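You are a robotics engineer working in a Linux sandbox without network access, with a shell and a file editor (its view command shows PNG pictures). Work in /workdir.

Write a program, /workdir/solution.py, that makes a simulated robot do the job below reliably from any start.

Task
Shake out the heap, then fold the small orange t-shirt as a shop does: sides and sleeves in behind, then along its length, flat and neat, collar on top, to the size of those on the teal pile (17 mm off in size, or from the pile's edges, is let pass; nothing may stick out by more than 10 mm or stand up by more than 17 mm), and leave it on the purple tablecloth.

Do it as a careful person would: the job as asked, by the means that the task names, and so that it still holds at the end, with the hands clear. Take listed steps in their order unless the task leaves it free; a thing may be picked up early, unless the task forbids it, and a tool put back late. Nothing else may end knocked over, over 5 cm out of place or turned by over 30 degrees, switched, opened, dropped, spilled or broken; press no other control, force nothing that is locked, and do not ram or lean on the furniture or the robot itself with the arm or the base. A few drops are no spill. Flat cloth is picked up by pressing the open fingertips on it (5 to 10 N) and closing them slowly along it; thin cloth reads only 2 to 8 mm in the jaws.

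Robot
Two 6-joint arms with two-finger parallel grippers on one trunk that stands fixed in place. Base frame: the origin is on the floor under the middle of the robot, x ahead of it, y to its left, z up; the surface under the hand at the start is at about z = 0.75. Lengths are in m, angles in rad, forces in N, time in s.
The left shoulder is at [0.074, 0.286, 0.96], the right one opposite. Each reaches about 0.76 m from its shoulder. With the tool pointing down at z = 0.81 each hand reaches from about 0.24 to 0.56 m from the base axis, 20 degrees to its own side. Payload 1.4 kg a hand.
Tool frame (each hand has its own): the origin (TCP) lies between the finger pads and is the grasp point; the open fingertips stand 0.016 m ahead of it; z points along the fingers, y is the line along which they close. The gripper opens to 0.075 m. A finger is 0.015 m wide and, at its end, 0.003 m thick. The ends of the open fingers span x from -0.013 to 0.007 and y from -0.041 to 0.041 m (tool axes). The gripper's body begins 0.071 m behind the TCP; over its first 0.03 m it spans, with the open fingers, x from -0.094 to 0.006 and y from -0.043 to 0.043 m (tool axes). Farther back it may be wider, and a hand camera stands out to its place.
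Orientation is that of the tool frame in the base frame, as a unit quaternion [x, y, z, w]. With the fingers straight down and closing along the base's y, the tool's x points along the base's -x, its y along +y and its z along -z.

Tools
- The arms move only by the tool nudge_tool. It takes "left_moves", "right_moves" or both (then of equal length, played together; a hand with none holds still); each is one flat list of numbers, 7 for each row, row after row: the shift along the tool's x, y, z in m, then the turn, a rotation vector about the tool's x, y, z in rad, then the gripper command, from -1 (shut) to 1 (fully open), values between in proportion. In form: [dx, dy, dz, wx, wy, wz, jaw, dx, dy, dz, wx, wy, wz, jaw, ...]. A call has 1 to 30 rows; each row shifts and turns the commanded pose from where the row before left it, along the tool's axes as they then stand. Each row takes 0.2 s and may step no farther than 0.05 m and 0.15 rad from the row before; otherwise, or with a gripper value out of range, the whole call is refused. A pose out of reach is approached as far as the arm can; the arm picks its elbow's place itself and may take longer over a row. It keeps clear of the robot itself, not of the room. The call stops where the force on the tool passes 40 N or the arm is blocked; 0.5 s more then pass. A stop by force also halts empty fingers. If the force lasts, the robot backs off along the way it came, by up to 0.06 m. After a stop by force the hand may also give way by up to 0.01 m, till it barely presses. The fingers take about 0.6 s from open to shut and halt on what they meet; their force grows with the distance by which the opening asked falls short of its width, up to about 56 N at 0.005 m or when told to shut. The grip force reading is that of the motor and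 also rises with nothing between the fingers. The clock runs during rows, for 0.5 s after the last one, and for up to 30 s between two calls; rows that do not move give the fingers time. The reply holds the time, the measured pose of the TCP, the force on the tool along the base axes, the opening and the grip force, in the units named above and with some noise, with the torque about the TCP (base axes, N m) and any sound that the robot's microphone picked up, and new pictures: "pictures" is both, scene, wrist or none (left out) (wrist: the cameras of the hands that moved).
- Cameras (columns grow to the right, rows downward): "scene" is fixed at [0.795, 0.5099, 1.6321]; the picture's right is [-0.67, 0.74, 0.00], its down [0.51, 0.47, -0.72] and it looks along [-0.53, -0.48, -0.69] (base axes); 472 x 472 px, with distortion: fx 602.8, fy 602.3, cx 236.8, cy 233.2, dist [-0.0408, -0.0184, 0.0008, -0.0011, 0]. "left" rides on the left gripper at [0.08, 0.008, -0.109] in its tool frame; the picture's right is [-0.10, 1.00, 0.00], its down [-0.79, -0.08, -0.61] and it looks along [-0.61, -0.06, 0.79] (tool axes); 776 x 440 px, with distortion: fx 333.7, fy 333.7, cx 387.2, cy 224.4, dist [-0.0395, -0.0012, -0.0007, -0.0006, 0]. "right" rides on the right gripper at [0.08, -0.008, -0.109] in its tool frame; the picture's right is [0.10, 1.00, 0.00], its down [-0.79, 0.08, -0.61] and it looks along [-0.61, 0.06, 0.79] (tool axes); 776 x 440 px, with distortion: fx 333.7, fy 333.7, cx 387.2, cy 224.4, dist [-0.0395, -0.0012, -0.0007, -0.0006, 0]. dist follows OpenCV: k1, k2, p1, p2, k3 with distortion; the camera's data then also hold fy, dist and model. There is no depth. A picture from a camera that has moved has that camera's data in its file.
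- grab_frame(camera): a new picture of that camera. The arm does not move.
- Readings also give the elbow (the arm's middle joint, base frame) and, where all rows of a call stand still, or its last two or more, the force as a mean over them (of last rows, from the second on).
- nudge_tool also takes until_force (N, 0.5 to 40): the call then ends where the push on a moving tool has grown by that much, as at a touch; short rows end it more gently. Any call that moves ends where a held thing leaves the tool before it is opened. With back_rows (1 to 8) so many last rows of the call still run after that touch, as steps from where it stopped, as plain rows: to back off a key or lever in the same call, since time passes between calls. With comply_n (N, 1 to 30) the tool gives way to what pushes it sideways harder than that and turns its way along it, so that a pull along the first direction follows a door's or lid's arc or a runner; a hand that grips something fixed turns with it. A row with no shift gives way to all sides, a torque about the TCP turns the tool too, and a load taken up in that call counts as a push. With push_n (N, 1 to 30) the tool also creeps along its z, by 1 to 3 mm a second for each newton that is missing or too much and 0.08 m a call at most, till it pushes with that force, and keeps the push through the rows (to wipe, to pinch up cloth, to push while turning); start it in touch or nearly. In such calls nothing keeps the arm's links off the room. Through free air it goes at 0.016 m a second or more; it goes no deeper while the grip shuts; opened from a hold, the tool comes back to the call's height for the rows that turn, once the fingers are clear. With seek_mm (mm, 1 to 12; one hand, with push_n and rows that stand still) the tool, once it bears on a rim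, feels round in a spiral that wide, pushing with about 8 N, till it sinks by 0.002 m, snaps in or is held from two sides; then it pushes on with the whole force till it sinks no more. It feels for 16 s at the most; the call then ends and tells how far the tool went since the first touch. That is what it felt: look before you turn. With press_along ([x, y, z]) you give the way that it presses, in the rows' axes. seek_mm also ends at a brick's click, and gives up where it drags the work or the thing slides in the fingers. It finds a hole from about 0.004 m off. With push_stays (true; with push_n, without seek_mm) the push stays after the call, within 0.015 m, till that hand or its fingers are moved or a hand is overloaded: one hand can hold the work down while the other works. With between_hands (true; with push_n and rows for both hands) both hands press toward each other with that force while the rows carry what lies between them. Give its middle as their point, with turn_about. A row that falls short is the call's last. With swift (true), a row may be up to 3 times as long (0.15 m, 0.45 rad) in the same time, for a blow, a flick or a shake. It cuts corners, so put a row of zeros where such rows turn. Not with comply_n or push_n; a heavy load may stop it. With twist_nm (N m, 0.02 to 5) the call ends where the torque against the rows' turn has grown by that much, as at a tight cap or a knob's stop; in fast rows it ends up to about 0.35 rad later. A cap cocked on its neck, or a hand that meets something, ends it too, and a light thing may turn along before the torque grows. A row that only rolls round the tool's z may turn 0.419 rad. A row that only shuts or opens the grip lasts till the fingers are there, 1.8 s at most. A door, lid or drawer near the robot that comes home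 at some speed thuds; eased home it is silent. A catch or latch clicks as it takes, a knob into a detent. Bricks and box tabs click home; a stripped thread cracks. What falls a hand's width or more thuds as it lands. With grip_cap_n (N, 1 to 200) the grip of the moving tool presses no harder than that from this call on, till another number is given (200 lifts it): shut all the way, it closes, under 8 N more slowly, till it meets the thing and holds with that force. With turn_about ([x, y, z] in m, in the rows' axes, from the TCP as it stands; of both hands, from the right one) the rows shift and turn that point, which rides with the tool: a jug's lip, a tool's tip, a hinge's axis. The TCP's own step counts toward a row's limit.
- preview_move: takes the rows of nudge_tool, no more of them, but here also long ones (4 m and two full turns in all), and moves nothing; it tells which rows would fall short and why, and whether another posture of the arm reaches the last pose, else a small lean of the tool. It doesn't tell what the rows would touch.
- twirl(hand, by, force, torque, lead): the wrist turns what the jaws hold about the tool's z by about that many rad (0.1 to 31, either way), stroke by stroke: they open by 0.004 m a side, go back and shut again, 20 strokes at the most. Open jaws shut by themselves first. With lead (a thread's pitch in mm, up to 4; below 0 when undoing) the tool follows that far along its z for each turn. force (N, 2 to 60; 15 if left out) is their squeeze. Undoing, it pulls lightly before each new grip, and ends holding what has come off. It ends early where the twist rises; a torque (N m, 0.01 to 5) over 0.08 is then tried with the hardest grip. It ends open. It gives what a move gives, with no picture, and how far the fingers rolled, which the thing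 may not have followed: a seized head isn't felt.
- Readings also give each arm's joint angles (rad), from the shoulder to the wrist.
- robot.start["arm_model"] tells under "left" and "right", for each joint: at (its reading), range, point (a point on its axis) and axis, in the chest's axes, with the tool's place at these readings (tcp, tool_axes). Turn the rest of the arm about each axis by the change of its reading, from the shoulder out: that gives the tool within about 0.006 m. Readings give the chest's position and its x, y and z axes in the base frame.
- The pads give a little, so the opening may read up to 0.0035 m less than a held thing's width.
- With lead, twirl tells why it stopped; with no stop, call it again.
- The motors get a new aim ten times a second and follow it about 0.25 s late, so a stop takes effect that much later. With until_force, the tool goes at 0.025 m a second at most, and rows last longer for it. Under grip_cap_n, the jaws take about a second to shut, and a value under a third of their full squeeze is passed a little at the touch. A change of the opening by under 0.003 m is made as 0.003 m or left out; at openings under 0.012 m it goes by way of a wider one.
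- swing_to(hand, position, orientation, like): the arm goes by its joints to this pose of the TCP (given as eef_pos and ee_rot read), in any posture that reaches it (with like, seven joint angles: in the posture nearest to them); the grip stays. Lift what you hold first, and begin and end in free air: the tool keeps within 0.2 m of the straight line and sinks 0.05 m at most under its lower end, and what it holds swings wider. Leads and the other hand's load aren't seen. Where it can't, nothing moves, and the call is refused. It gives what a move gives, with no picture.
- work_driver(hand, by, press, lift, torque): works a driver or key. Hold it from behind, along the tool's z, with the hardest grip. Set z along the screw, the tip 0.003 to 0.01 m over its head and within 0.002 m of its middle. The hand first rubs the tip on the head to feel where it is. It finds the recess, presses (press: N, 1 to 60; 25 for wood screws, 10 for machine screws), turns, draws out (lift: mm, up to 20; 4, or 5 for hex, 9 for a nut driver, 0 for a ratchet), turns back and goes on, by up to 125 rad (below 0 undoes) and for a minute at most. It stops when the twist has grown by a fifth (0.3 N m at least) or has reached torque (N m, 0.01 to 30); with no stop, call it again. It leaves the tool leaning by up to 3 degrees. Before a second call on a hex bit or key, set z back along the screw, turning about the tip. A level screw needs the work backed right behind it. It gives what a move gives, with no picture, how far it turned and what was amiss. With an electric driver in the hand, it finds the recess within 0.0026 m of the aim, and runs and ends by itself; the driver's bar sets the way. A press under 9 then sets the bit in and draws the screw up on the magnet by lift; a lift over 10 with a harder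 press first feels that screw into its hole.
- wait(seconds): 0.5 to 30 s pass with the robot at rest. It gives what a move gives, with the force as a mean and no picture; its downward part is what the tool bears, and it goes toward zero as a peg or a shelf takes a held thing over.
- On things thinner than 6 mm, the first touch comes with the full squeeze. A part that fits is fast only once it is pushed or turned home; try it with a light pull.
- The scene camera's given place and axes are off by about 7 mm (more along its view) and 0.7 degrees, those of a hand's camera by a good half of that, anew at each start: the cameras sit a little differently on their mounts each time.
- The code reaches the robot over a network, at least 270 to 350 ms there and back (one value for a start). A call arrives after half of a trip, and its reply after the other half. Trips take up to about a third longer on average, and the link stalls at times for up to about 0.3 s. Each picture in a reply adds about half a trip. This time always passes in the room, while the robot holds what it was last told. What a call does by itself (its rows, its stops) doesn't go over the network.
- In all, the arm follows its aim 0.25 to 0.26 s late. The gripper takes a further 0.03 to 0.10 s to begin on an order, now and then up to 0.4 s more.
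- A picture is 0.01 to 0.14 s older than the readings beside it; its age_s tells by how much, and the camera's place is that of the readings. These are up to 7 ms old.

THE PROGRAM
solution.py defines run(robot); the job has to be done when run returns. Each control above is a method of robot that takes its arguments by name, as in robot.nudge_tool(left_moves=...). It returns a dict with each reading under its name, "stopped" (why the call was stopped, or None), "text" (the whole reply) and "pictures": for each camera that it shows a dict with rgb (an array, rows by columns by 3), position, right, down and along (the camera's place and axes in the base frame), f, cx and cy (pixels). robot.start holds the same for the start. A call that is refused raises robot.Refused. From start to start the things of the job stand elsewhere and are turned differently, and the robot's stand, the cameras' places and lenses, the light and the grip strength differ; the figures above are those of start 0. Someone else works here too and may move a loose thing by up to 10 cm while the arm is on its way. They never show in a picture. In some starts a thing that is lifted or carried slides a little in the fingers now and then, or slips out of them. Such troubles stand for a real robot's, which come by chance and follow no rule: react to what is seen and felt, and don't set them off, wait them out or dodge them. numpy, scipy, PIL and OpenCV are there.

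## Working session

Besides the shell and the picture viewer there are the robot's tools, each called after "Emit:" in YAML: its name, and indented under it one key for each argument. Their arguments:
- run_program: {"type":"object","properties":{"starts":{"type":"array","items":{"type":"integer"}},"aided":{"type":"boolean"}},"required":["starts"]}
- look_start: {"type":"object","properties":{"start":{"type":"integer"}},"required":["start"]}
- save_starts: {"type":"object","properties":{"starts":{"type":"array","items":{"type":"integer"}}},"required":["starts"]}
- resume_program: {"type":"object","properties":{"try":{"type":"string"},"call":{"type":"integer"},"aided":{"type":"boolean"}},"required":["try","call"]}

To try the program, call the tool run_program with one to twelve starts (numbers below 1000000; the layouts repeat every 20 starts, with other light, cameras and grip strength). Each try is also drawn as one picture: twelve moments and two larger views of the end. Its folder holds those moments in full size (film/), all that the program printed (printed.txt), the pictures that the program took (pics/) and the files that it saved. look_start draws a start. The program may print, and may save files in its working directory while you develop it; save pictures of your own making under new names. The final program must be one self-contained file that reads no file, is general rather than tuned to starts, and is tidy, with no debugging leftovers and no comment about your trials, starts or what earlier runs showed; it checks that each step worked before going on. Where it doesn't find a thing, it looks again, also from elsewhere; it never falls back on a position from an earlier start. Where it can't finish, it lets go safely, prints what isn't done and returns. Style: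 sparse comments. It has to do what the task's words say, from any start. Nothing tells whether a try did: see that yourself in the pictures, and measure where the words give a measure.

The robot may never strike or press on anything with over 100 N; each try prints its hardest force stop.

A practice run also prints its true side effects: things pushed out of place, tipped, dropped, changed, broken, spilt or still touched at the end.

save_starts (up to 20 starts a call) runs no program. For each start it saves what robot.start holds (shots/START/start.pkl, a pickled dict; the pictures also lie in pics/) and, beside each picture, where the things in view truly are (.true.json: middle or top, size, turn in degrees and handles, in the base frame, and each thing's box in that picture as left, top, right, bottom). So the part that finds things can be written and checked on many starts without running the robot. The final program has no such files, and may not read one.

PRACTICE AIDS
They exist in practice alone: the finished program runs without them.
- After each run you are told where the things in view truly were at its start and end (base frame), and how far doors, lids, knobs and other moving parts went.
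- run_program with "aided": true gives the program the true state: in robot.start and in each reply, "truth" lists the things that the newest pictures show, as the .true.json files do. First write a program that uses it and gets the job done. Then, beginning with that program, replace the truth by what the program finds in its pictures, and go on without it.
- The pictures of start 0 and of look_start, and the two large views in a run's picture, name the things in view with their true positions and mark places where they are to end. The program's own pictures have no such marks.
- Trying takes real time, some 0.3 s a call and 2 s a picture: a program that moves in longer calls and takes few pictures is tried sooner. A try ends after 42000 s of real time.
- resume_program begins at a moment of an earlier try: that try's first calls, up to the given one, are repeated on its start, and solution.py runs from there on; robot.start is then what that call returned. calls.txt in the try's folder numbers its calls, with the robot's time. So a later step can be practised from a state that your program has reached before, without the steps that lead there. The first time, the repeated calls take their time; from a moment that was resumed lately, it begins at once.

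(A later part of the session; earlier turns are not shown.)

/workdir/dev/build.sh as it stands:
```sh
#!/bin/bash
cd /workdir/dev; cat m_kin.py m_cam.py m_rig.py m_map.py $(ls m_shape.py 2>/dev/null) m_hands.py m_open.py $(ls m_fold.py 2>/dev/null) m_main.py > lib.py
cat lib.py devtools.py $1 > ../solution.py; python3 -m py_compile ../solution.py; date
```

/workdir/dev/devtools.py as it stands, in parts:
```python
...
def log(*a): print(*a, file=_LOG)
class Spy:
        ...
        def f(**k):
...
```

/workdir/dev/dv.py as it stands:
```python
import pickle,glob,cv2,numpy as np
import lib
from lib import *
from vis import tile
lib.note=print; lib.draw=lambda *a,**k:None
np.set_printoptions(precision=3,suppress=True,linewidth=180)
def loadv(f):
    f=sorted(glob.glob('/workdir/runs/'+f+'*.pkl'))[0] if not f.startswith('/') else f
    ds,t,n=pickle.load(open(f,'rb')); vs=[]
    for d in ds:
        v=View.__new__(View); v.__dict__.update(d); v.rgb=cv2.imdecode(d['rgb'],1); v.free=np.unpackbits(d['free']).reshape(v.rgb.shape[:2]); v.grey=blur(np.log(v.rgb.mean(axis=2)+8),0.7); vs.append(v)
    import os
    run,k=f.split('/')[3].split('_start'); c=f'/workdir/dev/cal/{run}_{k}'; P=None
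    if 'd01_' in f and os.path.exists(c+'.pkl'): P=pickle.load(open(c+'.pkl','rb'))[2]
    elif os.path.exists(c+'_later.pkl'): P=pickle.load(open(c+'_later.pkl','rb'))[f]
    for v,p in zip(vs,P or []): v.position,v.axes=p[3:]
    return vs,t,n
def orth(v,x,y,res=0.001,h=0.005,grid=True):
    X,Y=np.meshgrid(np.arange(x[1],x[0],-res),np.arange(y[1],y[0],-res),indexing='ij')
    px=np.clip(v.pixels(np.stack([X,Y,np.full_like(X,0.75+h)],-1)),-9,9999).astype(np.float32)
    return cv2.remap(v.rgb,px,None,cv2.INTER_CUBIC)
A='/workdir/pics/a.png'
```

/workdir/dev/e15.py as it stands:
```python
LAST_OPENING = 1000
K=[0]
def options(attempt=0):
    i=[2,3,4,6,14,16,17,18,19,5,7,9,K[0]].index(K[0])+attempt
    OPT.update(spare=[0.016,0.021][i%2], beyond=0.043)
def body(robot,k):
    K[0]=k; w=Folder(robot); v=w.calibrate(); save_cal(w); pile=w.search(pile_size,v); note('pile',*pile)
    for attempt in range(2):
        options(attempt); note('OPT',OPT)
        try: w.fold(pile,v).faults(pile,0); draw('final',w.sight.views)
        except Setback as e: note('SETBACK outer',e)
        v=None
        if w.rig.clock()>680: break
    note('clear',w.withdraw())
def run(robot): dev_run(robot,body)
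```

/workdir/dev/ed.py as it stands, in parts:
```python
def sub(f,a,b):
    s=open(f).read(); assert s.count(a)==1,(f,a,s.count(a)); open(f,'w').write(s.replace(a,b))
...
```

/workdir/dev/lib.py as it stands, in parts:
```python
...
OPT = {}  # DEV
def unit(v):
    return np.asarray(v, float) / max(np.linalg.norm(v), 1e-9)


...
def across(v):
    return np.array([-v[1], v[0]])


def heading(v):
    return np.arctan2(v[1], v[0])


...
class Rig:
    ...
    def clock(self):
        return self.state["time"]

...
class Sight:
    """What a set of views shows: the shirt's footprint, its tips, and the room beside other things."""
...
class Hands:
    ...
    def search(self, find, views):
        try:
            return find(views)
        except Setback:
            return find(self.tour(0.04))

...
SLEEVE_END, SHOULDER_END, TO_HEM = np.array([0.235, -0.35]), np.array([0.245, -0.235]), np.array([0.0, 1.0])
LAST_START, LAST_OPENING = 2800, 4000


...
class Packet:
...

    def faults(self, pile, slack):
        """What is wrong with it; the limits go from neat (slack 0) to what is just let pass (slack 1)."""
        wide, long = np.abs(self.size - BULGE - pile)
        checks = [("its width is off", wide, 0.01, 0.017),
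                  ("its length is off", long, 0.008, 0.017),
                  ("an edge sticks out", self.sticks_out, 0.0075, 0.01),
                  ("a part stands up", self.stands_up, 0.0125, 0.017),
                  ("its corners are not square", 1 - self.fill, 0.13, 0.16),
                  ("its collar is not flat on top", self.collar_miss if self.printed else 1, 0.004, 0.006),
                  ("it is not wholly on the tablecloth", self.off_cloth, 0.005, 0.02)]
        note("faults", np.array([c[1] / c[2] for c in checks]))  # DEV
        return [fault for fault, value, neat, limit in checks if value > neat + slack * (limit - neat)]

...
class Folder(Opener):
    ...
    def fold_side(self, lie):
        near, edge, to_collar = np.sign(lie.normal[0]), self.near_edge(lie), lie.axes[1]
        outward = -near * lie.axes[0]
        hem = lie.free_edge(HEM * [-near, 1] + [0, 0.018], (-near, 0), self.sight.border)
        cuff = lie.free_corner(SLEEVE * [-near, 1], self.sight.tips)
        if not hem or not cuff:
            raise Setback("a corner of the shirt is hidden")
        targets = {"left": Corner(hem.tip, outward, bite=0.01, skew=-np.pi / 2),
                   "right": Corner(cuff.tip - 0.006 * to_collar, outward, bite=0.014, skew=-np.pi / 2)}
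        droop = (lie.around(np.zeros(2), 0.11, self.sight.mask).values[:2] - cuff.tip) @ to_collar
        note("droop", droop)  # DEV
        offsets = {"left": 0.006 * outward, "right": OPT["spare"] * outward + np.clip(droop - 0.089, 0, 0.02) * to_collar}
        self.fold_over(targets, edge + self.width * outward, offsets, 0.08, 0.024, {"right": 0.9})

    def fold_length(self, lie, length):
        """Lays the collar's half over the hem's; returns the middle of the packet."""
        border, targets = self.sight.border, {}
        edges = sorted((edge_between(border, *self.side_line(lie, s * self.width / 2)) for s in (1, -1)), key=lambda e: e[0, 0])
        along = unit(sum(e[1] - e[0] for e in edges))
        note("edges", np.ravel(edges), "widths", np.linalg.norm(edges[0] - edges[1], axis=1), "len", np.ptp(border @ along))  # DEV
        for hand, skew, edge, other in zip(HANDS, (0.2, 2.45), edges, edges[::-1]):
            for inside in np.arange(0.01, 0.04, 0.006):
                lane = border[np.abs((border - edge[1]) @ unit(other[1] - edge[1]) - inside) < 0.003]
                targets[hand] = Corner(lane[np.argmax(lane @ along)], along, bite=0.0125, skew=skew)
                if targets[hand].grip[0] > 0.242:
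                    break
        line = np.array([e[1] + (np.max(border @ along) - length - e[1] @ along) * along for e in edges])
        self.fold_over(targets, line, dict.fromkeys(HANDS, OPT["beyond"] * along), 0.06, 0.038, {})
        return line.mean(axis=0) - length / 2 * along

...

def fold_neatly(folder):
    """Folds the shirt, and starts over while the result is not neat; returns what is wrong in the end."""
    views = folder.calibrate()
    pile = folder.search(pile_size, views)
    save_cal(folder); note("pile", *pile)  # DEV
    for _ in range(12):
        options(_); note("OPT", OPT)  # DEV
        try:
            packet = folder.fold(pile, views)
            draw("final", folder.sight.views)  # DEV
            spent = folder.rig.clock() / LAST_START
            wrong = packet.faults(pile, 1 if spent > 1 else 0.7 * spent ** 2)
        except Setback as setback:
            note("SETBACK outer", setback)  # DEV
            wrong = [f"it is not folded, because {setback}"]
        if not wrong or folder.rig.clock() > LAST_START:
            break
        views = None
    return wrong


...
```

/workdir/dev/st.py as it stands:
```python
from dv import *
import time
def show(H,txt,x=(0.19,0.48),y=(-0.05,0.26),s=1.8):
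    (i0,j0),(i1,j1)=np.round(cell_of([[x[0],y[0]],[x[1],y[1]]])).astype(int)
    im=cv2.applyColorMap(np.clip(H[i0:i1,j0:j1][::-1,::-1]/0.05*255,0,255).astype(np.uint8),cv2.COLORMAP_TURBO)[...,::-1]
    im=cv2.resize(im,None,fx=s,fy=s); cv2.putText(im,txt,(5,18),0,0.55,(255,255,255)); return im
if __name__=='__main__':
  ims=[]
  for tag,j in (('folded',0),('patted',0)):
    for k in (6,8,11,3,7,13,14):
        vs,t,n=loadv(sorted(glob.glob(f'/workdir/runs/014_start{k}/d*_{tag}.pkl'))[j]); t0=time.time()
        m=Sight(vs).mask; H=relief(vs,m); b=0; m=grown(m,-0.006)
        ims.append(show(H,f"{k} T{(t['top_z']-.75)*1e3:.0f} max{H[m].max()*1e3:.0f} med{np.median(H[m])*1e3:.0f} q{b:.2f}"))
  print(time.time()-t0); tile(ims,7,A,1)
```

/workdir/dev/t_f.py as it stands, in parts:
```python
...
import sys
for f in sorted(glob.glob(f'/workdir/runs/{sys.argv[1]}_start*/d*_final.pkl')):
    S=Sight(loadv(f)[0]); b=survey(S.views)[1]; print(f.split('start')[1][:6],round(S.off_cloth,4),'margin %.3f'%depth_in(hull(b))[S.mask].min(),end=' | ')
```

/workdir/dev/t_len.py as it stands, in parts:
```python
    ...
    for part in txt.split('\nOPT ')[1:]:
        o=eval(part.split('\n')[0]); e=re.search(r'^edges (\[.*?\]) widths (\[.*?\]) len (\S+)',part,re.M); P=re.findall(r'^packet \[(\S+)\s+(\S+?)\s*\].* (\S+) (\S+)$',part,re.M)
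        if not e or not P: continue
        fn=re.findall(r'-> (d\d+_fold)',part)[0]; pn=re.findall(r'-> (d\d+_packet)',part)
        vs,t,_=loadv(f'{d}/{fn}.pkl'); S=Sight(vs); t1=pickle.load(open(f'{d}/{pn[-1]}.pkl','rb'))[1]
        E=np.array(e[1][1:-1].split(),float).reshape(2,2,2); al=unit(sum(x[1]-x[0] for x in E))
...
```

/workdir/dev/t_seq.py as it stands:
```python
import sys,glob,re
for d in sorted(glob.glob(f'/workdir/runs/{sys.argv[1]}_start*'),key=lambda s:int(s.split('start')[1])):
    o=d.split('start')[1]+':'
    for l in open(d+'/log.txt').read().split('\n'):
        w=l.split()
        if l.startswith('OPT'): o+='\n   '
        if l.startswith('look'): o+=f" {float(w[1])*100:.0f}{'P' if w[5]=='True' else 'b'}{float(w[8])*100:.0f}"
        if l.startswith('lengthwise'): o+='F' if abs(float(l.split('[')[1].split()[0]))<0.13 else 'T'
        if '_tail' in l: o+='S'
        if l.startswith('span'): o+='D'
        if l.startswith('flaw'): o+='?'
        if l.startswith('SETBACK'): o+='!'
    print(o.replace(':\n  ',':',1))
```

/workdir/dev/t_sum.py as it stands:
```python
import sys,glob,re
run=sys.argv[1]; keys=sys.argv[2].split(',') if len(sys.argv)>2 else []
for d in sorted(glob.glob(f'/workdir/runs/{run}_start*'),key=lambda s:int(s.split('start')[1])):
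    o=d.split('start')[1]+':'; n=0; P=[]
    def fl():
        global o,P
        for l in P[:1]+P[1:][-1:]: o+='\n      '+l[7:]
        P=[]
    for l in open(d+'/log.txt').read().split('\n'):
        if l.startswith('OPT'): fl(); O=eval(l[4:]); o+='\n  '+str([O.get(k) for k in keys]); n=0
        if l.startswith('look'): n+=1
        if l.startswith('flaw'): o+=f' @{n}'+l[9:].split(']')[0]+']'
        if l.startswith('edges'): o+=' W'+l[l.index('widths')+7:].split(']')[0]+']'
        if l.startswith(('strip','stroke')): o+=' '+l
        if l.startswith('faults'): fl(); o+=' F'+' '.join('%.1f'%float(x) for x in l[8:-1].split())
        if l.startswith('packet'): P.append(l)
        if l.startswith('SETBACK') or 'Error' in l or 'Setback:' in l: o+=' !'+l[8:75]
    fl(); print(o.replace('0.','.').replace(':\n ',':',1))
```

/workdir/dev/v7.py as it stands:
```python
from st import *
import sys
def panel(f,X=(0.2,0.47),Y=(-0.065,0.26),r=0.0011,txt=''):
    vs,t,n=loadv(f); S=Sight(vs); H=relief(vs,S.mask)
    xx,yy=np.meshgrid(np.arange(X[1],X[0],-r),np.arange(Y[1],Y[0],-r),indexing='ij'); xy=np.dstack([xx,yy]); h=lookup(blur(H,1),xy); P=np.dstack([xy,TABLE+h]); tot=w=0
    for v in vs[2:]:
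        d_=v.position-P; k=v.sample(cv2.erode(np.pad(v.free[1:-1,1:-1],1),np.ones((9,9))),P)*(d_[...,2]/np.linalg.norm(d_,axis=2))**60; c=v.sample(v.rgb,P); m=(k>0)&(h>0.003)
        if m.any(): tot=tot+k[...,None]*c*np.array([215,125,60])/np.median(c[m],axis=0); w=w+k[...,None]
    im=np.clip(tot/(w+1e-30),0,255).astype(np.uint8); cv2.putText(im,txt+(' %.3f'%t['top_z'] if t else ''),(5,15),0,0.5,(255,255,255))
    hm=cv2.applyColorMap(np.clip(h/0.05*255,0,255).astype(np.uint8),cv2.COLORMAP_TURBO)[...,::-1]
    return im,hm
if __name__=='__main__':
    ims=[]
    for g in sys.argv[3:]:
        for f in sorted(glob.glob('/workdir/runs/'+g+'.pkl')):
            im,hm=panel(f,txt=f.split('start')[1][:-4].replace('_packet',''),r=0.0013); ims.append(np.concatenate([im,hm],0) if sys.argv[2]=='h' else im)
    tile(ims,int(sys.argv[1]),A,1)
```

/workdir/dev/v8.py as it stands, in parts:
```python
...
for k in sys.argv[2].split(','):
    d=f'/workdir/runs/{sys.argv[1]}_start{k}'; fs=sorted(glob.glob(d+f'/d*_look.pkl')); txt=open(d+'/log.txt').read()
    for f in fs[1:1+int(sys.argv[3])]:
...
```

View /workdir/pics/a.png

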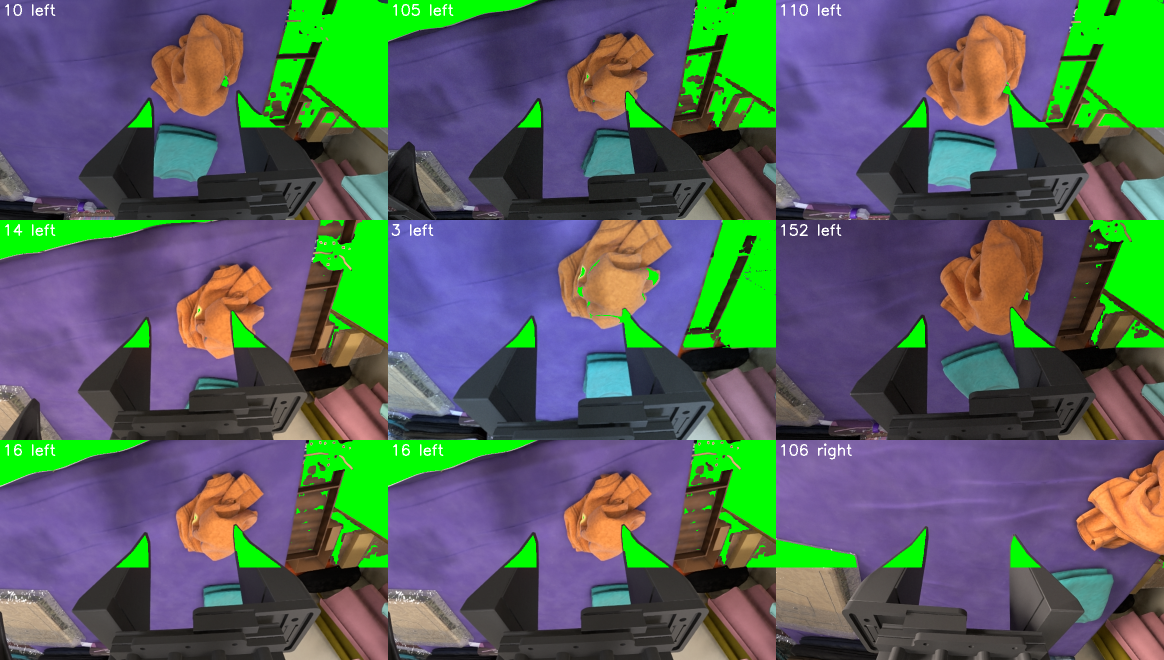

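Emit:
run_program:
  starts: [42,43,44,46,54,36,37,38,39,45,47,49]
  aided: true

```text
start 42: the program ran to its end; ended at 1154 s after 454 calls; force stops 0; side effects: none; picture: runs/026_start42/film.png
truly, at the start (base frame, m): purple tablecloth top [0.48, -0.14, 0.75], turned -90.0 degrees; small orange t-shirt middle [0.365, 0.132, 0.784], its own corners (two of the hem, then the upper outer ends) [[0.435, 0.139, 0.752], [0.377, 0.129, 0.751], [0.331, 0.229, 0.751], [0.417, 0.056, 0.751]], the middle of its top edge [0.277, 0.154, 0.752], 20% lying open; folded teal t-shirt middle [0.711, 0.134, 0.781], turned -94.0 degrees; folded teal t-shirt middle [0.709, 0.122, 0.76], turned -96.0 degrees
truly, at the end (base frame, m): purple tablecloth top [0.48, -0.14, 0.75], turned -90.0 degrees; small orange t-shirt middle [0.323, 0.047, 0.762], its own corners (two of the hem, then the upper outer ends) [[0.292, 0.145, 0.756], [0.387, 0.134, 0.758], [0.289, 0.055, 0.759], [0.369, 0.071, 0.764]], the middle of its top edge [0.324, 0.153, 0.752], 28% lying open
truly, parts that move: perfume bottle trigger turns from 0 (shut) to 16 (open) degrees: -0 at the start, -0 to -0 on the way, -0 at the end

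start 43: the program ran to its end; ended at 1018 s after 400 calls; force stops 0; side effects: none; picture: runs/026_start43/film.png
truly, at the start (base frame, m): purple tablecloth top [0.48, -0.14, 0.75], turned -90.0 degrees; small orange t-shirt middle [0.365, 0.132, 0.784], its own corners (two of the hem, then the upper outer ends) [[0.435, 0.139, 0.752], [0.377, 0.129, 0.751], [0.331, 0.229, 0.751], [0.417, 0.056, 0.751]], the middle of its top edge [0.277, 0.154, 0.752], 20% lying open; folded teal t-shirt middle [0.702, 0.141, 0.781], turned -97.0 degrees; folded teal t-shirt middle [0.7, 0.127, 0.76], turned -99.0 degrees
truly, at the end (base frame, m): purple tablecloth top [0.48, -0.14, 0.75], turned -90.0 degrees; small orange t-shirt middle [0.361, -0.196, 0.757], its own corners (two of the hem, then the upper outer ends) [[0.239, 0.058, 0.756], [0.464, -0.152, 0.768], [0.295, -0.44, 0.771], [0.547, -0.066, 0.758]], the middle of its top edge [0.455, -0.315, 0.752], 58% lying open
truly, parts that move: perfume bottle trigger turns from 0 (shut) to 16 (open) degrees: -0 at the start, -0 to -0 on the way, -0 at the end

start 44: the program ran to its end; ended at 1002 s after 407 calls; force stops 0; side effects: none; picture: runs/026_start44/film.png
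truly, at the start (base frame, m): purple tablecloth top [0.48, -0.14, 0.75], turned -90.0 degrees; small orange t-shirt middle [0.375, 0.148, 0.784], its own corners (two of the hem, then the upper outer ends) [[0.305, 0.14, 0.752], [0.363, 0.151, 0.751], [0.409, 0.051, 0.751], [0.323, 0.224, 0.751]], the middle of its top edge [0.463, 0.126, 0.752], 19% lying open; folded teal t-shirt middle [0.686, 0.072, 0.781], turned -62.0 degrees; folded teal t-shirt middle [0.688, 0.06, 0.76], turned -64.0 degrees
truly, at the end (base frame, m): purple tablecloth top [0.48, -0.14, 0.75], turned -90.0 degrees; small orange t-shirt middle [0.347, -0.077, 0.755], its own corners (two of the hem, then the upper outer ends) [[0.286, 0.15, 0.76], [0.462, 0.146, 0.752], [0.559, -0.181, 0.755], [0.357, -0.19, 0.757]], the middle of its top edge [0.322, -0.273, 0.752], 76% lying open
truly, parts that move: perfume bottle trigger turns from 0 (shut) to 16 (open) degrees: -0 at the start, -0 to -0 on the way, -0 at the end

start 46: the program ran to its end; ended at 1037 s after 416 calls; force stops 0; side effects: none; picture: runs/026_start46/film.png
truly, at the start (base frame, m): purple tablecloth top [0.48, -0.14, 0.75], turned -90.0 degrees; small orange t-shirt middle [0.375, 0.148, 0.784], its own corners (two of the hem, then the upper outer ends) [[0.305, 0.14, 0.752], [0.363, 0.151, 0.751], [0.409, 0.051, 0.751], [0.323, 0.224, 0.751]], the middle of its top edge [0.463, 0.126, 0.752], 19% lying open; folded teal t-shirt middle [0.664, 0.122, 0.781], turned -77.0 degrees; folded teal t-shirt middle [0.666, 0.12, 0.76], turned -79.0 degrees
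truly, at the end (base frame, m): purple tablecloth top [0.48, -0.14, 0.75], turned -90.0 degrees; small orange t-shirt middle [0.403, -0.195, 0.755], its own corners (two of the hem, then the upper outer ends) [[0.524, 0.049, 0.752], [0.247, 0.012, 0.763], [0.33, -0.343, 0.763], [0.632, -0.282, 0.751]], the middle of its top edge [0.395, -0.391, 0.752], 88% lying open
truly, parts that move: perfume bottle trigger turns from 0 (shut) to 16 (open) degrees: -0 at the start, -0 to -0 on the way, -0 at the end

start 54: the program ran to its end; ended at 1044 s after 413 calls; force stops 0; side effects: none; picture: runs/026_start54/film.png
truly, at the start (base frame, m): purple tablecloth top [0.48, -0.14, 0.75], turned -90.0 degrees; small orange t-shirt middle [0.365, 0.132, 0.784], its own corners (two of the hem, then the upper outer ends) [[0.435, 0.139, 0.752], [0.377, 0.129, 0.751], [0.331, 0.229, 0.751], [0.417, 0.056, 0.751]], the middle of its top edge [0.277, 0.154, 0.752], 20% lying open; folded teal t-shirt middle [0.698, 0.106, 0.781], turned -110.0 degrees; folded teal t-shirt middle [0.693, 0.102, 0.76], turned -113.0 degrees
truly, at the end (base frame, m): purple tablecloth top [0.48, -0.14, 0.75], turned -90.0 degrees; small orange t-shirt middle [0.357, -0.226, 0.759], its own corners (two of the hem, then the upper outer ends) [[0.261, 0.009, 0.757], [0.514, -0.155, 0.752], [0.316, -0.382, 0.8], [0.504, -0.131, 0.754]], the middle of its top edge [0.404, -0.376, 0.752], 46% lying open
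truly, parts that move: perfume bottle trigger turns from 0 (shut) to 16 (open) degrees: -0 at the start, -0 to -0 on the way, -0 at the end

start 36: the program ran to its end; ended at 1053 s after 406 calls; force stops 0; side effects: none; picture: runs/026_start36/film.png
truly, at the start (base frame, m): purple tablecloth top [0.48, -0.14, 0.75], turned -90.0 degrees; small orange t-shirt middle [0.365, 0.132, 0.784], its own corners (two of the hem, then the upper outer ends) [[0.435, 0.139, 0.752], [0.377, 0.129, 0.751], [0.331, 0.229, 0.751], [0.417, 0.056, 0.751]], the middle of its top edge [0.277, 0.154, 0.752], 20% lying open; folded teal t-shirt middle [0.723, 0.142, 0.781], turned -94.0 degrees; folded teal t-shirt middle [0.721, 0.13, 0.76], turned -97.0 degrees
truly, at the end (base frame, m): purple tablecloth top [0.48, -0.14, 0.75], turned -90.0 degrees; small orange t-shirt middle [0.353, -0.176, 0.756], its own corners (two of the hem, then the upper outer ends) [[0.57, -0.303, 0.769], [0.535, -0.002, 0.764], [0.225, 0.039, 0.759], [0.296, -0.43, 0.763]], the middle of its top edge [0.343, -0.179, 0.756], 72% lying open
truly, parts that move: perfume bottle trigger turns from 0 (shut) to 16 (open) degrees: -0 at the start, -0 to -0 on the way, -0 at the end

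start 37: the program ran to its end; ended at 1037 s after 395 calls; force stops 0; side effects: none; picture: runs/026_start37/film.png
truly, at the start (base frame, m): purple tablecloth top [0.48, -0.14, 0.75], turned -90.0 degrees; small orange t-shirt middle [0.375, 0.148, 0.784], its own corners (two of the hem, then the upper outer ends) [[0.305, 0.14, 0.752], [0.363, 0.151, 0.751], [0.409, 0.051, 0.751], [0.323, 0.224, 0.751]], the middle of its top edge [0.463, 0.126, 0.752], 19% lying open
truly, at the end (base frame, m): purple tablecloth top [0.48, -0.14, 0.75], turned -90.0 degrees; small orange t-shirt middle [0.322, 0.065, 0.761], its own corners (two of the hem, then the upper outer ends) [[0.297, 0.152, 0.757], [0.342, 0.15, 0.762], [0.27, 0.099, 0.759], [0.362, 0.103, 0.764]], the middle of its top edge [0.331, 0.176, 0.752], 27% lying open
truly, parts that move: perfume bottle trigger turns from 0 (shut) to 16 (open) degrees: -0 at the start, -0 to -0 on the way, -0 at the end

start 38: the program ran to its end; ended at 1054 s after 426 calls; force stops 0; side effects: none; picture: runs/026_start38/film.png
truly, at the start (base frame, m): purple tablecloth top [0.48, -0.14, 0.75], turned -90.0 degrees; small orange t-shirt middle [0.375, 0.148, 0.784], its own corners (two of the hem, then the upper outer ends) [[0.305, 0.14, 0.752], [0.363, 0.151, 0.751], [0.409, 0.051, 0.751], [0.323, 0.224, 0.751]], the middle of its top edge [0.463, 0.126, 0.752], 19% lying open; folded teal t-shirt middle [0.659, 0.101, 0.781], turned -118.0 degrees; folded teal t-shirt middle [0.652, 0.099, 0.76], turned -121.0 degrees
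truly, at the end (base frame, m): purple tablecloth top [0.48, -0.14, 0.75], turned -90.0 degrees; small orange t-shirt middle [0.402, -0.19, 0.755], its own corners (two of the hem, then the upper outer ends) [[0.503, 0.03, 0.752], [0.271, 0.012, 0.756], [0.315, -0.339, 0.767], [0.635, -0.251, 0.754]], the middle of its top edge [0.407, -0.374, 0.752], 87% lying open
truly, parts that move: perfume bottle trigger turns from 0 (shut) to 16 (open) degrees: -0 at the start, -0 to -0 on the way, -0 at the end

start 39: the program ran to its end; ended at 981 s after 391 calls; force stops 0; side effects: none; picture: runs/026_start39/film.png
truly, at the start (base frame, m): purple tablecloth top [0.48, -0.14, 0.75], turned -90.0 degrees; small orange t-shirt middle [0.375, 0.148, 0.784], its own corners (two of the hem, then the upper outer ends) [[0.305, 0.14, 0.752], [0.363, 0.151, 0.751], [0.409, 0.051, 0.751], [0.323, 0.224, 0.751]], the middle of its top edge [0.463, 0.126, 0.752], 19% lying open; folded teal t-shirt middle [0.682, 0.119, 0.781], turned -72.0 degrees; folded teal t-shirt middle [0.684, 0.114, 0.76], turned -74.0 degrees
truly, at the end (base frame, m): purple tablecloth top [0.48, -0.14, 0.75], turned -90.0 degrees; small orange t-shirt middle [0.325, 0.07, 0.762], its own corners (two of the hem, then the upper outer ends) [[0.291, 0.152, 0.756], [0.344, 0.152, 0.762], [0.284, 0.086, 0.758], [0.37, 0.113, 0.764]], the middle of its top edge [0.324, 0.183, 0.752], 27% lying open
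truly, parts that move: perfume bottle trigger turns from 0 (shut) to 16 (open) degrees: -0 at the start, -0 to -0 on the way, -0 at the end

start 45: the program ran to its end; ended at 948 s after 357 calls; force stops 0; side effects: none; picture: runs/026_start45/film.png
truly, at the start (base frame, m): purple tablecloth top [0.48, -0.14, 0.75], turned -90.0 degrees; small orange t-shirt middle [0.365, 0.132, 0.784], its own corners (two of the hem, then the upper outer ends) [[0.435, 0.139, 0.752], [0.377, 0.129, 0.751], [0.331, 0.229, 0.751], [0.417, 0.056, 0.751]], the middle of its top edge [0.277, 0.154, 0.752], 20% lying open; folded teal t-shirt middle [0.661, 0.133, 0.781], turned -110.0 degrees; folded teal t-shirt middle [0.656, 0.129, 0.76], turned -113.0 degrees
truly, at the end (base frame, m): purple tablecloth top [0.48, -0.14, 0.75], turned -90.0 degrees; small orange t-shirt middle [0.328, 0.053, 0.761], its own corners (two of the hem, then the upper outer ends) [[0.276, 0.141, 0.756], [0.402, 0.135, 0.764], [0.293, 0.079, 0.756], [0.357, 0.084, 0.765]], the middle of its top edge [0.332, 0.164, 0.752], 29% lying open
truly, parts that move: perfume bottle trigger turns from 0 (shut) to 16 (open) degrees: -0 at the start, -0 to -0 on the way, -0 at the end

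start 47: the program ran to its end; ended at 1154 s after 439 calls; force stops 0; side effects: none; picture: runs/026_start47/film.png
truly, at the start (base frame, m): purple tablecloth top [0.48, -0.14, 0.75], turned -90.0 degrees; small orange t-shirt middle [0.365, 0.132, 0.784], its own corners (two of the hem, then the upper outer ends) [[0.435, 0.139, 0.752], [0.377, 0.129, 0.751], [0.331, 0.229, 0.751], [0.417, 0.056, 0.751]], the middle of its top edge [0.277, 0.154, 0.752], 20% lying open; folded teal t-shirt middle [0.683, 0.124, 0.781], turned -74.0 degrees; folded teal t-shirt middle [0.685, 0.122, 0.76], turned -77.0 degrees
truly, at the end (base frame, m): purple tablecloth top [0.48, -0.14, 0.75], turned -90.0 degrees; small orange t-shirt middle [0.339, 0.055, 0.761], its own corners (two of the hem, then the upper outer ends) [[0.302, 0.149, 0.757], [0.382, 0.141, 0.76], [0.299, 0.098, 0.759], [0.377, 0.095, 0.77]], the middle of its top edge [0.322, 0.162, 0.755], 28% lying open
truly, parts that move: perfume bottle trigger turns from 0 (shut) to 16 (open) degrees: -0 at the start, -0 to -0 on the way, -0 at the end

start 49: the program ran to its end; ended at 1048 s after 415 calls; force stops 0; side effects: none; picture: runs/026_start49/film.png
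truly, at the start (base frame, m): purple tablecloth top [0.48, -0.14, 0.75], turned -90.0 degrees; small orange t-shirt middle [0.365, 0.132, 0.784], its own corners (two of the hem, then the upper outer ends) [[0.435, 0.139, 0.752], [0.377, 0.129, 0.751], [0.331, 0.229, 0.751], [0.417, 0.056, 0.751]], the middle of its top edge [0.277, 0.154, 0.752], 20% lying open; folded teal t-shirt middle [0.658, 0.125, 0.781], turned -64.0 degrees
truly, at the end (base frame, m): purple tablecloth top [0.48, -0.14, 0.75], turned -90.0 degrees; small orange t-shirt middle [0.348, -0.187, 0.756], its own corners (two of the hem, then the upper outer ends) [[0.427, -0.139, 0.762], [0.258, 0.039, 0.756], [0.542, -0.06, 0.757], [0.263, -0.447, 0.765]], the middle of its top edge [0.463, -0.311, 0.752], 64% lying open
truly, parts that move: perfume bottle trigger turns from 0 (shut) to 16 (open) degrees: -0 at the start, -0 to -0 on the way, -0 at the end
```

```bash
cd /workdir/dev; python3 t_sum.py 023 spare; python3 t_seq.py 023
```

```text
(no output)
```

```bash
cd /workdir/dev; sed -i "s/for l in P\[:1\]+P\[1:\]\[-1:\]: o+='\\\\n      '+l\[7:\]/for l in P[-1:]: o+=' '+l[7:].split(']')[0]+'] '+' '.join(l.split()[-2:])+f' n{len(P)}'/" t_sum.py; python3 t_sum.py 026 spare | sed 's/outer the shirt would not lie open/timeout/'; python3 t_seq.py 026; python3 v7.py 5 n '026_start*/d*_final'
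```

```text
36: [.016] @5 .088 [.163 .153] @7 .093 [.163 .152] strip .784 W[.18  .186] stroke [.205 .229] .78 .752 n5 F1.1 .3 .6 .7 .7 .9 .0
  [.021] !timeout
37: [.016] @5 .088 [.15  .158] strip .788 W[.181 .171] stroke [.189 .229] .78 .752 n4 F.2 .1 .5 .6 .8 .4 .0
  [.021] @5 .096 [.155 .158] strip .777 W[.173 .179] stroke [.193 .223] .781 .752 n4 F.2 .6 .9 .6 .7 .4 .0
38: [.016] @5 .097 [.155 .151] strip .781 W[.17  .178] stroke [.199 .223] .78 .752 n5 F.8 .1 .3 .7 .6 .7 .0
  [.021] !timeout
39: [.021] @9 .089 [.129 .143] @15 .092 [.157 .155] strip .785 W[.171 .18 ] stroke [.19 .23] .782 .752 n3 F.0 .1 .4 .7 .7 .4 .0
42: [.016] @5 .091 [.159 .155] strip .779 W[.172 .182] stroke [.199 .236] .78 .752 n4 F.7 .6 1.0 .7 .8 .5 .0
  [.021] @7 .083 [.161 .154] strip .786 W[.173 .173] stroke [.205 .227] .788 .752 n4 F1.3 .5 .6 .7 .9 .5 .0
43: [.016] @5 .096 [.155 .153] strip .787 W[.175 .173] stroke stroke [.191 .223] .781 .76 n6 F.3 .9 .3 .7 .6 .4 .0
  [.021] !timeout
44: [.016] @5 .087 [.175 .164] strip .776 W[.174 .177] stroke [.197 .243] .779 .752 n4 F.3 1.3 .3 .6 .7 .4 .0
  [.021] !stopped in row 2 (left hand): the held thing left the tool; the com @9 .090 [.167 .159] !outer stopped in row 3 (right hand): the held thing left the tool; 
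45: [.016] @5 .093 [.158 .156] strip .792 W[.177 .174] stroke [.191 .227] .781 .762 n4 F.3 .0 .6 .7 .7 .4 .0
  [.021] @4 .097 [.156 .148] strip .78 W[.179 .188] stroke [.21  .227] .787 .752 n4 F1.6 .0 .6 .8 .9 .4 .0
46: [.016] @6 .086 [.163 .168] strip .776 W[.175 .179] stroke [.193 .23 ] .784 .752 n3 F.4 .1 .4 .7 .7 .5 .0
  [.021] !timeout
47: [.016] @5 .081 [.14  .163] @7 .084 [.152 .165] strip .78 W[.174 .177] stroke [.202 .23 ] .784 .752 n4 F1.2 .1 .7 .6 .8 .3 .0
  [.021] @4 .089 [.132 .163] @6 .078 [.163 .168] strip .78 W[.169 .18 ] stroke [.202 .224] .78 .755 n4 F1.3 .8 .9 .7 .8 .5 .0
49: [.016] @5 .091 [.151 .159] strip .789 W[.182 .173] [.206 .229] .779 .752 n3 F1.4 .3 .5 .6 .7 .3 .0
  [.021] @6 .089 [.191 .158] !timeout
54: [.016] @5 .086 [.166 .159] strip .785 W[.166 .184] stroke [.193 .225] .779 .752 n4 F.1 .6 .3 .7 .7 .4 .0
  [.021] @4 .064 [.219 .184] !timeout
36:  34b17SD 92P69T 94b85T 91P95F 96b76?T 96P92F 96b77?
    56P30SD 56b30SD 58b34SD 92b59SD!
37:  41b19SD 94P65T 94b83T 96P95F 95b77?
    56P27SD 69b41SD 90b58T 98P96F 97b80?
38:  38b19SD 92P67T 94b87T 97P95F 97b79?
    58P29SD 86b58SD 94b64SD 90b60T 84P74SD 90b72T 88P67T 90b93T!
39:  40b19SD 93b77D 96b62T 85b71SD 90b55T 95P86T 95b93T 96P90F 95b72?T 94P87SD 94b65T 86P75T 96b94T 96P97F 97b78?
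42:  38b19SD 93P70T 94b86T 96P94F 97b78?
    60P30SD 62b36SD 91b70SD 95P65T 92b86T 96P93F 94b77?
43:  38b19SD 96P69T 91b82T 97P95F 96b79?
    57P28SD 88b63SD 93P69SD 89P66SD 95b75D!
44:  40b19SD 92P70T 95b87T 96P96F 96b81?
    61P30SD 84b48SD 96b71SD 91P56D 85P56! 86P58T 93b83T 96P95F 96b80?!
45:  38b18SD 96P69T 92b82T 96P96F 97b79?
    53P28SD 96b76T 97P90F 96b78?
46:  38b19SD 94b76D 96b66T 88b76T 96P97F 95b80?
    54P28SD 80P48SD 92P67SD 94P77D 94b65T 85P62SD 85P52T 96b89T!
47:  38b19SD 94P72T 93b84T 96P96F 94b75?T 96P93F 96b77?
    57P29SD 93b66T 96P93F 94b78?T 96P89F 96b77?
49:  40b19SD 95P73T 94b85T 96P94F 96b78?
    57P30SD 46b22SD 81b51SD 87b61T 95P89F 95b80?T 90P79T 89b83T 93P83SD!
54:  38b19SD 95P71T 94b86T 96P95F 97b78?
    54P28SD 90b57T 97P96F 94b80?T 93P85T 92b86T 93P84SD 96b65T 84P65SD!
```

View /workdir/pics/a.png

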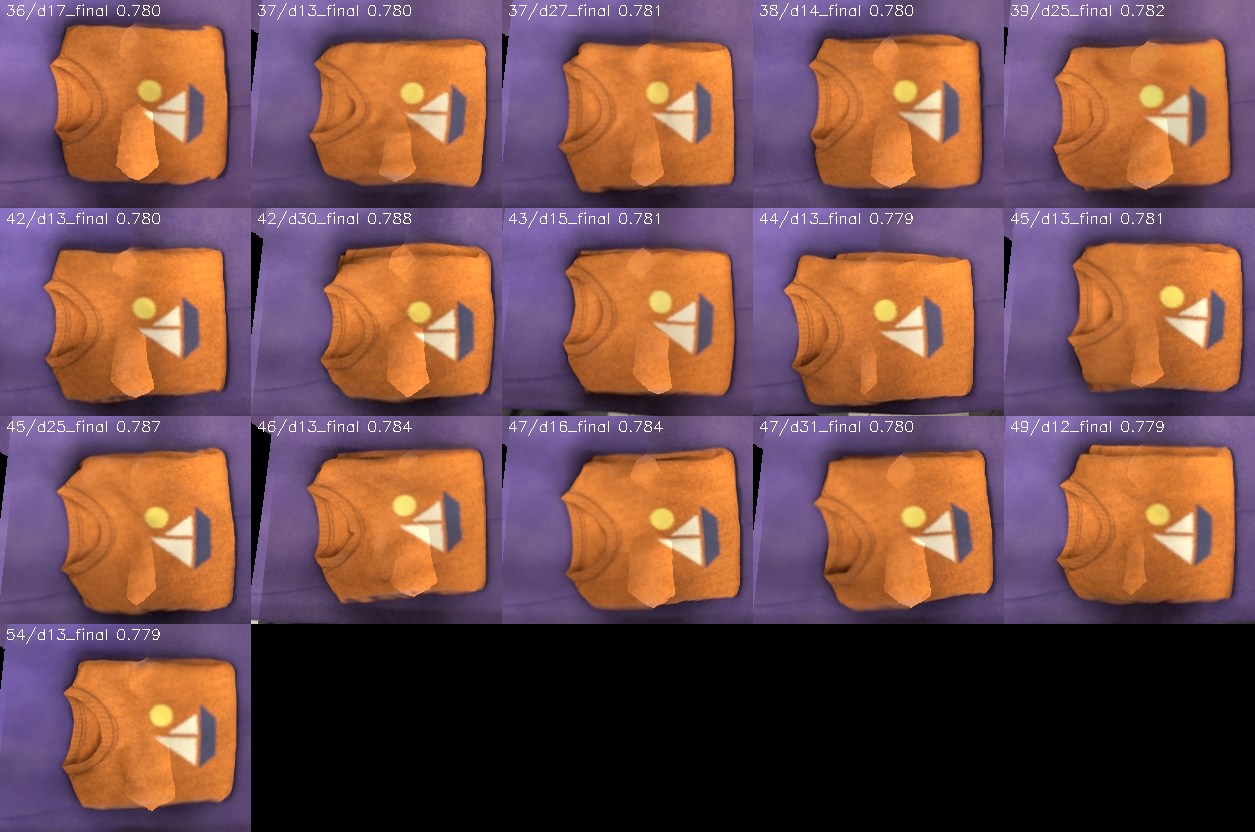

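```bash
cd /workdir/dev; cat > t_b.py <<'EOF'
from dv import *
import re,sys
R=[]
for d in sorted(glob.glob(f'/workdir/runs/{sys.argv[1]}_start*')):
    for part in open(d+'/log.txt').read().split('\nOPT ')[1:]:
        e=re.search(r'^edges (\[.*?\])',part,re.M); pn=re.findall(r'-> (d\d+_packet)',part)
        if not pn: continue
        fn=re.findall(r'-> (d\d+_fold)',part)[0]; vs,t,_=loadv(f'{d}/{fn}.pkl')
        E=np.array(e[1][1:-1].split(),float).reshape(2,2,2); al=unit(sum(x[1]-x[0] for x in E)); ac=across(al); o=E.mean((0,1))
        def prof(B,ys):
            u=(B-o)@ac; return np.array([[u[np.abs(B[:,1]-y)<0.008].min(),u[np.abs(B[:,1]-y)<0.008].max()] for y in ys]).T.ravel()*1e3
        ys=(-0.03,0.04,0.11); B=Sight(vs).border; s=prof(B,ys); out=[]
        for n in (pn[0],pn[-1]):
            v1,t1,_=loadv(f'{d}/{n}.pkl'); out.append(prof(Sight(v1).border,ys)-s)
        hv=re.findall(r'hover (?:left|right) \[(.*?)\].*yaw (\S+)',part[e.end():])[:2]
        r=np.r_[np.degrees(heading(ac)),(np.subtract(t1['neck'],t['neck'])[:2])@ac*1e3,s,out[0],out[1]]; R.append(r); f=lambda a:' '.join('%3.0f'%x for x in a)
        print(d[-2:],f(r[:2]),'|',f(r[2:8]),'|',f(r[8:14]),'|',f(r[14:]))
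print(np.round(np.mean(R,0),1)); print(np.round(np.std(R,0),1))
EOF
echo 'k ang dneck | strip near(3) far(3) | first: d near, d far | final'; python3 t_b.py 026; python3 t_b.py 022 | tail -2
```

```text
k ang dneck | strip near(3) far(3) | first: d near, d far | final
36   1  -9 | -88 -91 -94  88  93  92 |  -2  -8  -4   0   2   8 |  -6 -12  -6   6   2   8
37   1   8 | -89 -89 -90  89  91  88 |  -6  -2  -2   4   0  -0 |  -6  -2  -2   2   0   4
37   1  -0 | -90 -89 -85  88  88  87 |  -4  -4  -6   0   4   2 |  -2  -4 -10   0   4   4
38   1   1 | -90 -88 -85  88  87  87 |  -6  -8 -10   2  12   8 |  -4 -10 -14   2  12   8
39   3   4 | -90 -88 -86  89  88  86 |   3  -2  -5 -10   8   6 |   3  -2  -6   0   6   8
42   2  -1 | -90 -90 -86  88  90  88 |  -0  -4 -10  -2   4   4 |  -2  -4 -12   2   4   6
42   0  -5 | -86 -86 -90  86  88  88 | -12 -16  -6   8  10   4 | -14 -18 -14   8  10   4
43   1 -12 | -89 -88 -88  85  86  88 |  -6  -8  -4  -2   6   6 |  -8  -8  -6   2   8   8
44   1  -1 | -88 -88 -89  84  88  90 |  -2 -10 -10 -64   0   2 |   0 -12 -16 -12   2   2
45   0  13 | -87 -89 -91  87  89  89 |  -6  -4  -4  -2   2   2 | -10  -4  -4   2   4   4
45   2   8 | -94 -92 -87  90  92  93 | -10 -12  -4  10   8   6 | -12 -14 -18  10   8   6
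46   2 -14 | -88 -88 -92  90  90  84 |  -6  -4  -4   0   4  10 |  -6  -6  -6   2   4  10
47   0 -11 | -88 -88 -87  86  88  89 |  -8 -12 -12  10   4   2 |  -8 -16 -22  12   4   2
47   1 -14 | -88 -85 -89  86  85  89 |  -6 -18 -20   4   4  -2 |  -8 -20 -22   4   4  -2
49  -1   8 | -89 -90 -91  85  90  93 |  -4  -6  -8  20  14  12 |  -4  -6  -8  18  14  12
54   1  15 | -86 -85 -88  88  87  84 |  -2  -6  -2   4   6   8 |  -2 -10  -8   4   6  12
[  1.1  -0.7 -88.9 -88.2 -88.6  87.2  88.9  88.6  -4.7  -7.8  -7.   -1.1   5.5   4.9  -5.5  -9.2 -10.8   3.9   5.8   6. ]
[ 0.8  9.3  1.7  1.9  2.4  1.7  2.1  2.5  3.6  4.6  4.5 17.5  3.9  3.7  4.3  5.5  6.   6.3  3.7  3.6]Traceback (most recent call last):
  File "/workdir/dev/t_b.py", line 14, in <module>
    v1,t1,_=loadv(f'{d}/{n}.pkl'); out.append(prof(Sight(v1).border,ys)-s)
                                              ~~~~^^^^^^^^^^^^^^^^^^^^^
  File "/workdir/dev/t_b.py", line 11, in prof
    u=(B-o)@ac; return np.array([[u[np.abs(B[:,1]-y)<0.008].min(),u[np.abs(B[:,1]-y)<0.008].max()] for y in ys]).T.ravel()*1e3
                                  ~~~~~~~~~~~~~~~~~~~~~~~~~~~~~^^
    return umr_minimum(a, axis, None, out, keepdims, initial, where)
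ValueError: zero-size array to reduction operation minimum which has no identity
```

```bash
cd /workdir/dev; mkdir -p old26; cp m_*.py old26/; cat > e_tmp.py <<'EOF'
from ed import *
sub('m_fold.py','{"left": 0.006 * outward, "right": OPT["spare"] * outward','{"left": 0.004 * outward, "right": 0.015 * outward')
sub('m_fold.py','OPT["beyond"]','0.04')
sub('m_open.py','LAST_START, LAST_OPENING = 2800, 4000\n','LAST_OPENING = 4800\n')
sub('m_main.py','''            spent = folder.rig.clock() / LAST_START
            wrong = packet.faults(pile, 1 if spent > 1 else 0.7 * spent ** 2)
''','''            wrong = packet.faults(pile, slack=min(1, folder.rig.clock() / CHOOSY_FOR) ** 2)
            print(f"Folded to {packet}; those on the pile are {1000 * pile[0]:.0f} x {1000 * pile[1]:.0f} mm.")
''')
sub('m_main.py','''

def fold_neatly(''','''

CHOOSY_FOR, LAST_START = 2700, 3600


def fold_neatly(''')
sub('m_fold.py','''    def faults(self''','''    def __str__(self):
        measures = 1000 * np.r_[self.size, self.sticks_out, self.stands_up]
        return "{:.0f} x {:.0f} mm, sticking out by {:.0f} mm and standing up by {:.0f} mm".format(*measures)

    def faults(self''')
EOF
python3 e_tmp.py; ./build.sh e15.py; grep -v '# DEV' lib.py > final.py; grep -nE 'OPT|note\(|draw\(|SPY|options\(' final.py; wc -l final.py; for n in 100 110 120 125 130; do awk -v n=$n 'length>n{c++} END{print n,c}' final.py; done; python3 -c "import pyflakes" ; python3 -c "import black"; awk 'length>120{print NR": "$0}' final.py
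```

```text
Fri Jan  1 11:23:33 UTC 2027
833:    def options(self, hand, corner, later):
853:                    for cost, poses in self.options(h, corner, later)] for h, corner in targets.items()]
961:    def withdraw(self):
1338:        clear = folder.withdraw()
1341 final.py
100 150
110 84
120 37
125 17
130 3
114:         centres = np.array([points[1:3].mean(0), points[2:4].mean(0), points[4], points[5], points[5] + 0.05 * rot[:, 2]])
116:         torque = np.array([np.cross(centres[j - 1:] - points[j], weights[j - 1:]).sum(0) @ axes[j] for j in range(1, 5)])
145:         self.matrix = np.array([[picture["f"], 0, picture["cx"]], [0, picture.get("fy", picture["f"]), picture["cy"]], [0, 0, 1]])
194:     return ndimage.map_coordinates(field, np.moveaxis(np.atleast_2d(cell_of(xy)), -1, 0), float, order=1, mode="nearest")
239:             fine = [(s[0] - s[2]) / (2 * (s[0] + s[2]) - 4 * s[1] - 1e-6) for s in (scores[u - 1:u + 2, v], scores[u, v - 1:v + 2])]
259:     return values - spread * np.linalg.solve(weighted @ slopes + np.eye(len(values)), weighted @ misses.ravel() + values / spread)
279:             slopes = np.concatenate([a[1] @ links[i] - b[1] @ links[j] for (a, b), ((i, _), (j, _)) in zip(ends, pairs)])
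300:     [-0.005, 0.018, 0, 0.012], [-0.025, 0.018, -0.04, 0.022], [-0.005, 0.025, -0.087, 0.02], [-0.078, 0.022, -0.083, 0.021],
333:     return np.r_[np.c_[links, [0.042] * 6 + [0.038] * 6 + [0.047]], np.c_[p + HAND_BALLS[:, :3] @ rot.T, HAND_BALLS[:, 3]]]
429:             misses = {h: np.clip(m, -0.008, 0.008) for h, m in misses.items() if np.linalg.norm(m * [0.4, 0.4, 1]) > tolerance}
458:         angles = Rotation.from_matrix([turn(-o * UP) @ rot @ DOWN for o, (_, rot) in zip(outward, (a, b))]).as_euler("YXZ")
504:             timed = {h: t[:1] * max(0, -SIDE[h] * lead) + t + t[-1:] * max(0, SIDE[h] * lead) for h, t in tracks.items()}
505:             gap = min(gap_between(*(self.balls(h, *t[i]) for h, t in timed.items())) for i in range(10, 115 + abs(lead), 5))
568:             total, squares, count, outside = total + weave, squares + weave ** 2, count + valid, outside + free * (1 - cloth)
570:         costs.append(mask[box] * cv2.resize(0.15 * outside - agreement, None, fx=0.5, fy=0.5, interpolation=cv2.INTER_AREA))
608:     fullness = sum(lookup(cv2.filter2D(mask.astype(np.float32), -1, disc(r) / disc(r).sum()), edge) for r in (0.016, 0.036)) / 2
638:     scores = cv2.matchTemplate(around, patch, cv2.TM_CCORR) / max(np.abs(patch).sum(), 400) - np.linalg.norm(shifts, axis=2)
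702:                         options={"initial_simplex": [self.values, *(self.values + steps)], "xatol": 5e-4, "fatol": 5e-4})
765:     ends = least_squares(lambda e: e[0] + (e[1] - e[0]) * share - off, [np.median(off)] * 2, loss="soft_l1", f_scale=0.001).x
769: OVERVIEW = {"left": np.array([-0.24, 0.17, 0.91, 1.36, 0.55, 1.92]), "right": np.array([-0.77, -0.18, 1.91, 1.35, 0.6, 1.91])}
775:                      for skew in np.radians(range(-180, 180, 10)) for lean in np.radians([0, 10, 20, 27, 33, 38, -10, -20]))
791:             self.go({h: (np.array([x, SIDE[h] * (y + 0.06) - 0.06, z + higher]), grip_frame(SIDE[h] * yaw, lean)) for h in HANDS})
828:             self.go({h: (at(centre + [ahead, SIDE[h] * reach], 1.02), grip_frame(-SIDE[h] * np.pi / 2, 0.05)) for h in HANDS},
847:                 found.append((cost + max(turn_of(a[1].T @ b[1]) ** 2 @ [1, 0.5, 2] for a, b in zip(poses, wished)), poses))
891:         rig.play({h: [(*rig.aim[h], jaw_for(w)) for w in np.linspace(rig.width(h), 0, 6)[1:]] for h in hands}, **options)
915:         rig.play({h: [(rig.aim[h][0] - d * UP, rig.aim[h][1], -1.0) for d in [depth, 0] * 3] for h in self.holding}, swift=True)
957:                 self.rig.move({h: [(at(p + shift, z), rot) for z in (p[2], TOUCH + 0.06)] for h, (p, rot) in aims.items()}, 0.03)
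1008:         rated = [(c.fullness - np.linalg.norm(c.tip - self.sight.middle) - 0.3 * (c in preferred) + 0.03 * self.effort({h: c})
1018:         self.carry({hand: [self.facing_out(hand, (self.rig.aim[hand][0][:2] + top) / 2, 1.08), self.facing_out(hand, top, 1.3)]})
1036:         self.carry({h: [(at(centre + [0.12, 0] + SIDE[h] * min(self.span(), 0.43) / 2 * line, 1.05), rots[h])] for h in HANDS})
1046:                   if all(np.linalg.norm(at(ends[h] + d * forward, TOUCH + top) - rig.arms[h].points[1]) < 0.72 for h in HANDS))
1050:             return {h: [(at(ends[h] + ahead * forward, TOUCH + height), rot[h]) for ahead, height, rot in stations] for h in HANDS}
1088:             targets = {"left": lie.free_corner(HEM * [side, 1], tips), "right": lie.free_corner(SLEEVE * [-side, 1], tips)}
1104:         body = filled([lie.place(np.array([[0, -0.4], [0.135, -0.4], [0.135, -0.06], [0.09, -0.06], [0.09, -0.21], [0, -0.21]]) * far)])
1126:                 folding = lies_open and easiest(self.lengthwise_grips(lie, self.width / 2 + 0.016, self.width / 2 + 0.009))
1139:                     self.shake_out([lie.free_corner(SLEEVE * [s, 1], self.sight.tips) for s in (1, -1) if lie.match > 0.78])
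1253:         edges = sorted((edge_between(border, *self.side_line(lie, s * self.width / 2)) for s in (1, -1)), key=lambda e: e[0, 0])Traceback (most recent call last):
  File "<string>", line 1, in <module>
    import pyflakes
ModuleNotFoundError: No module named 'pyflakes'
Traceback (most recent call last):
  File "<string>", line 1, in <module>
    import black
ModuleNotFoundError: No module named 'black'
```

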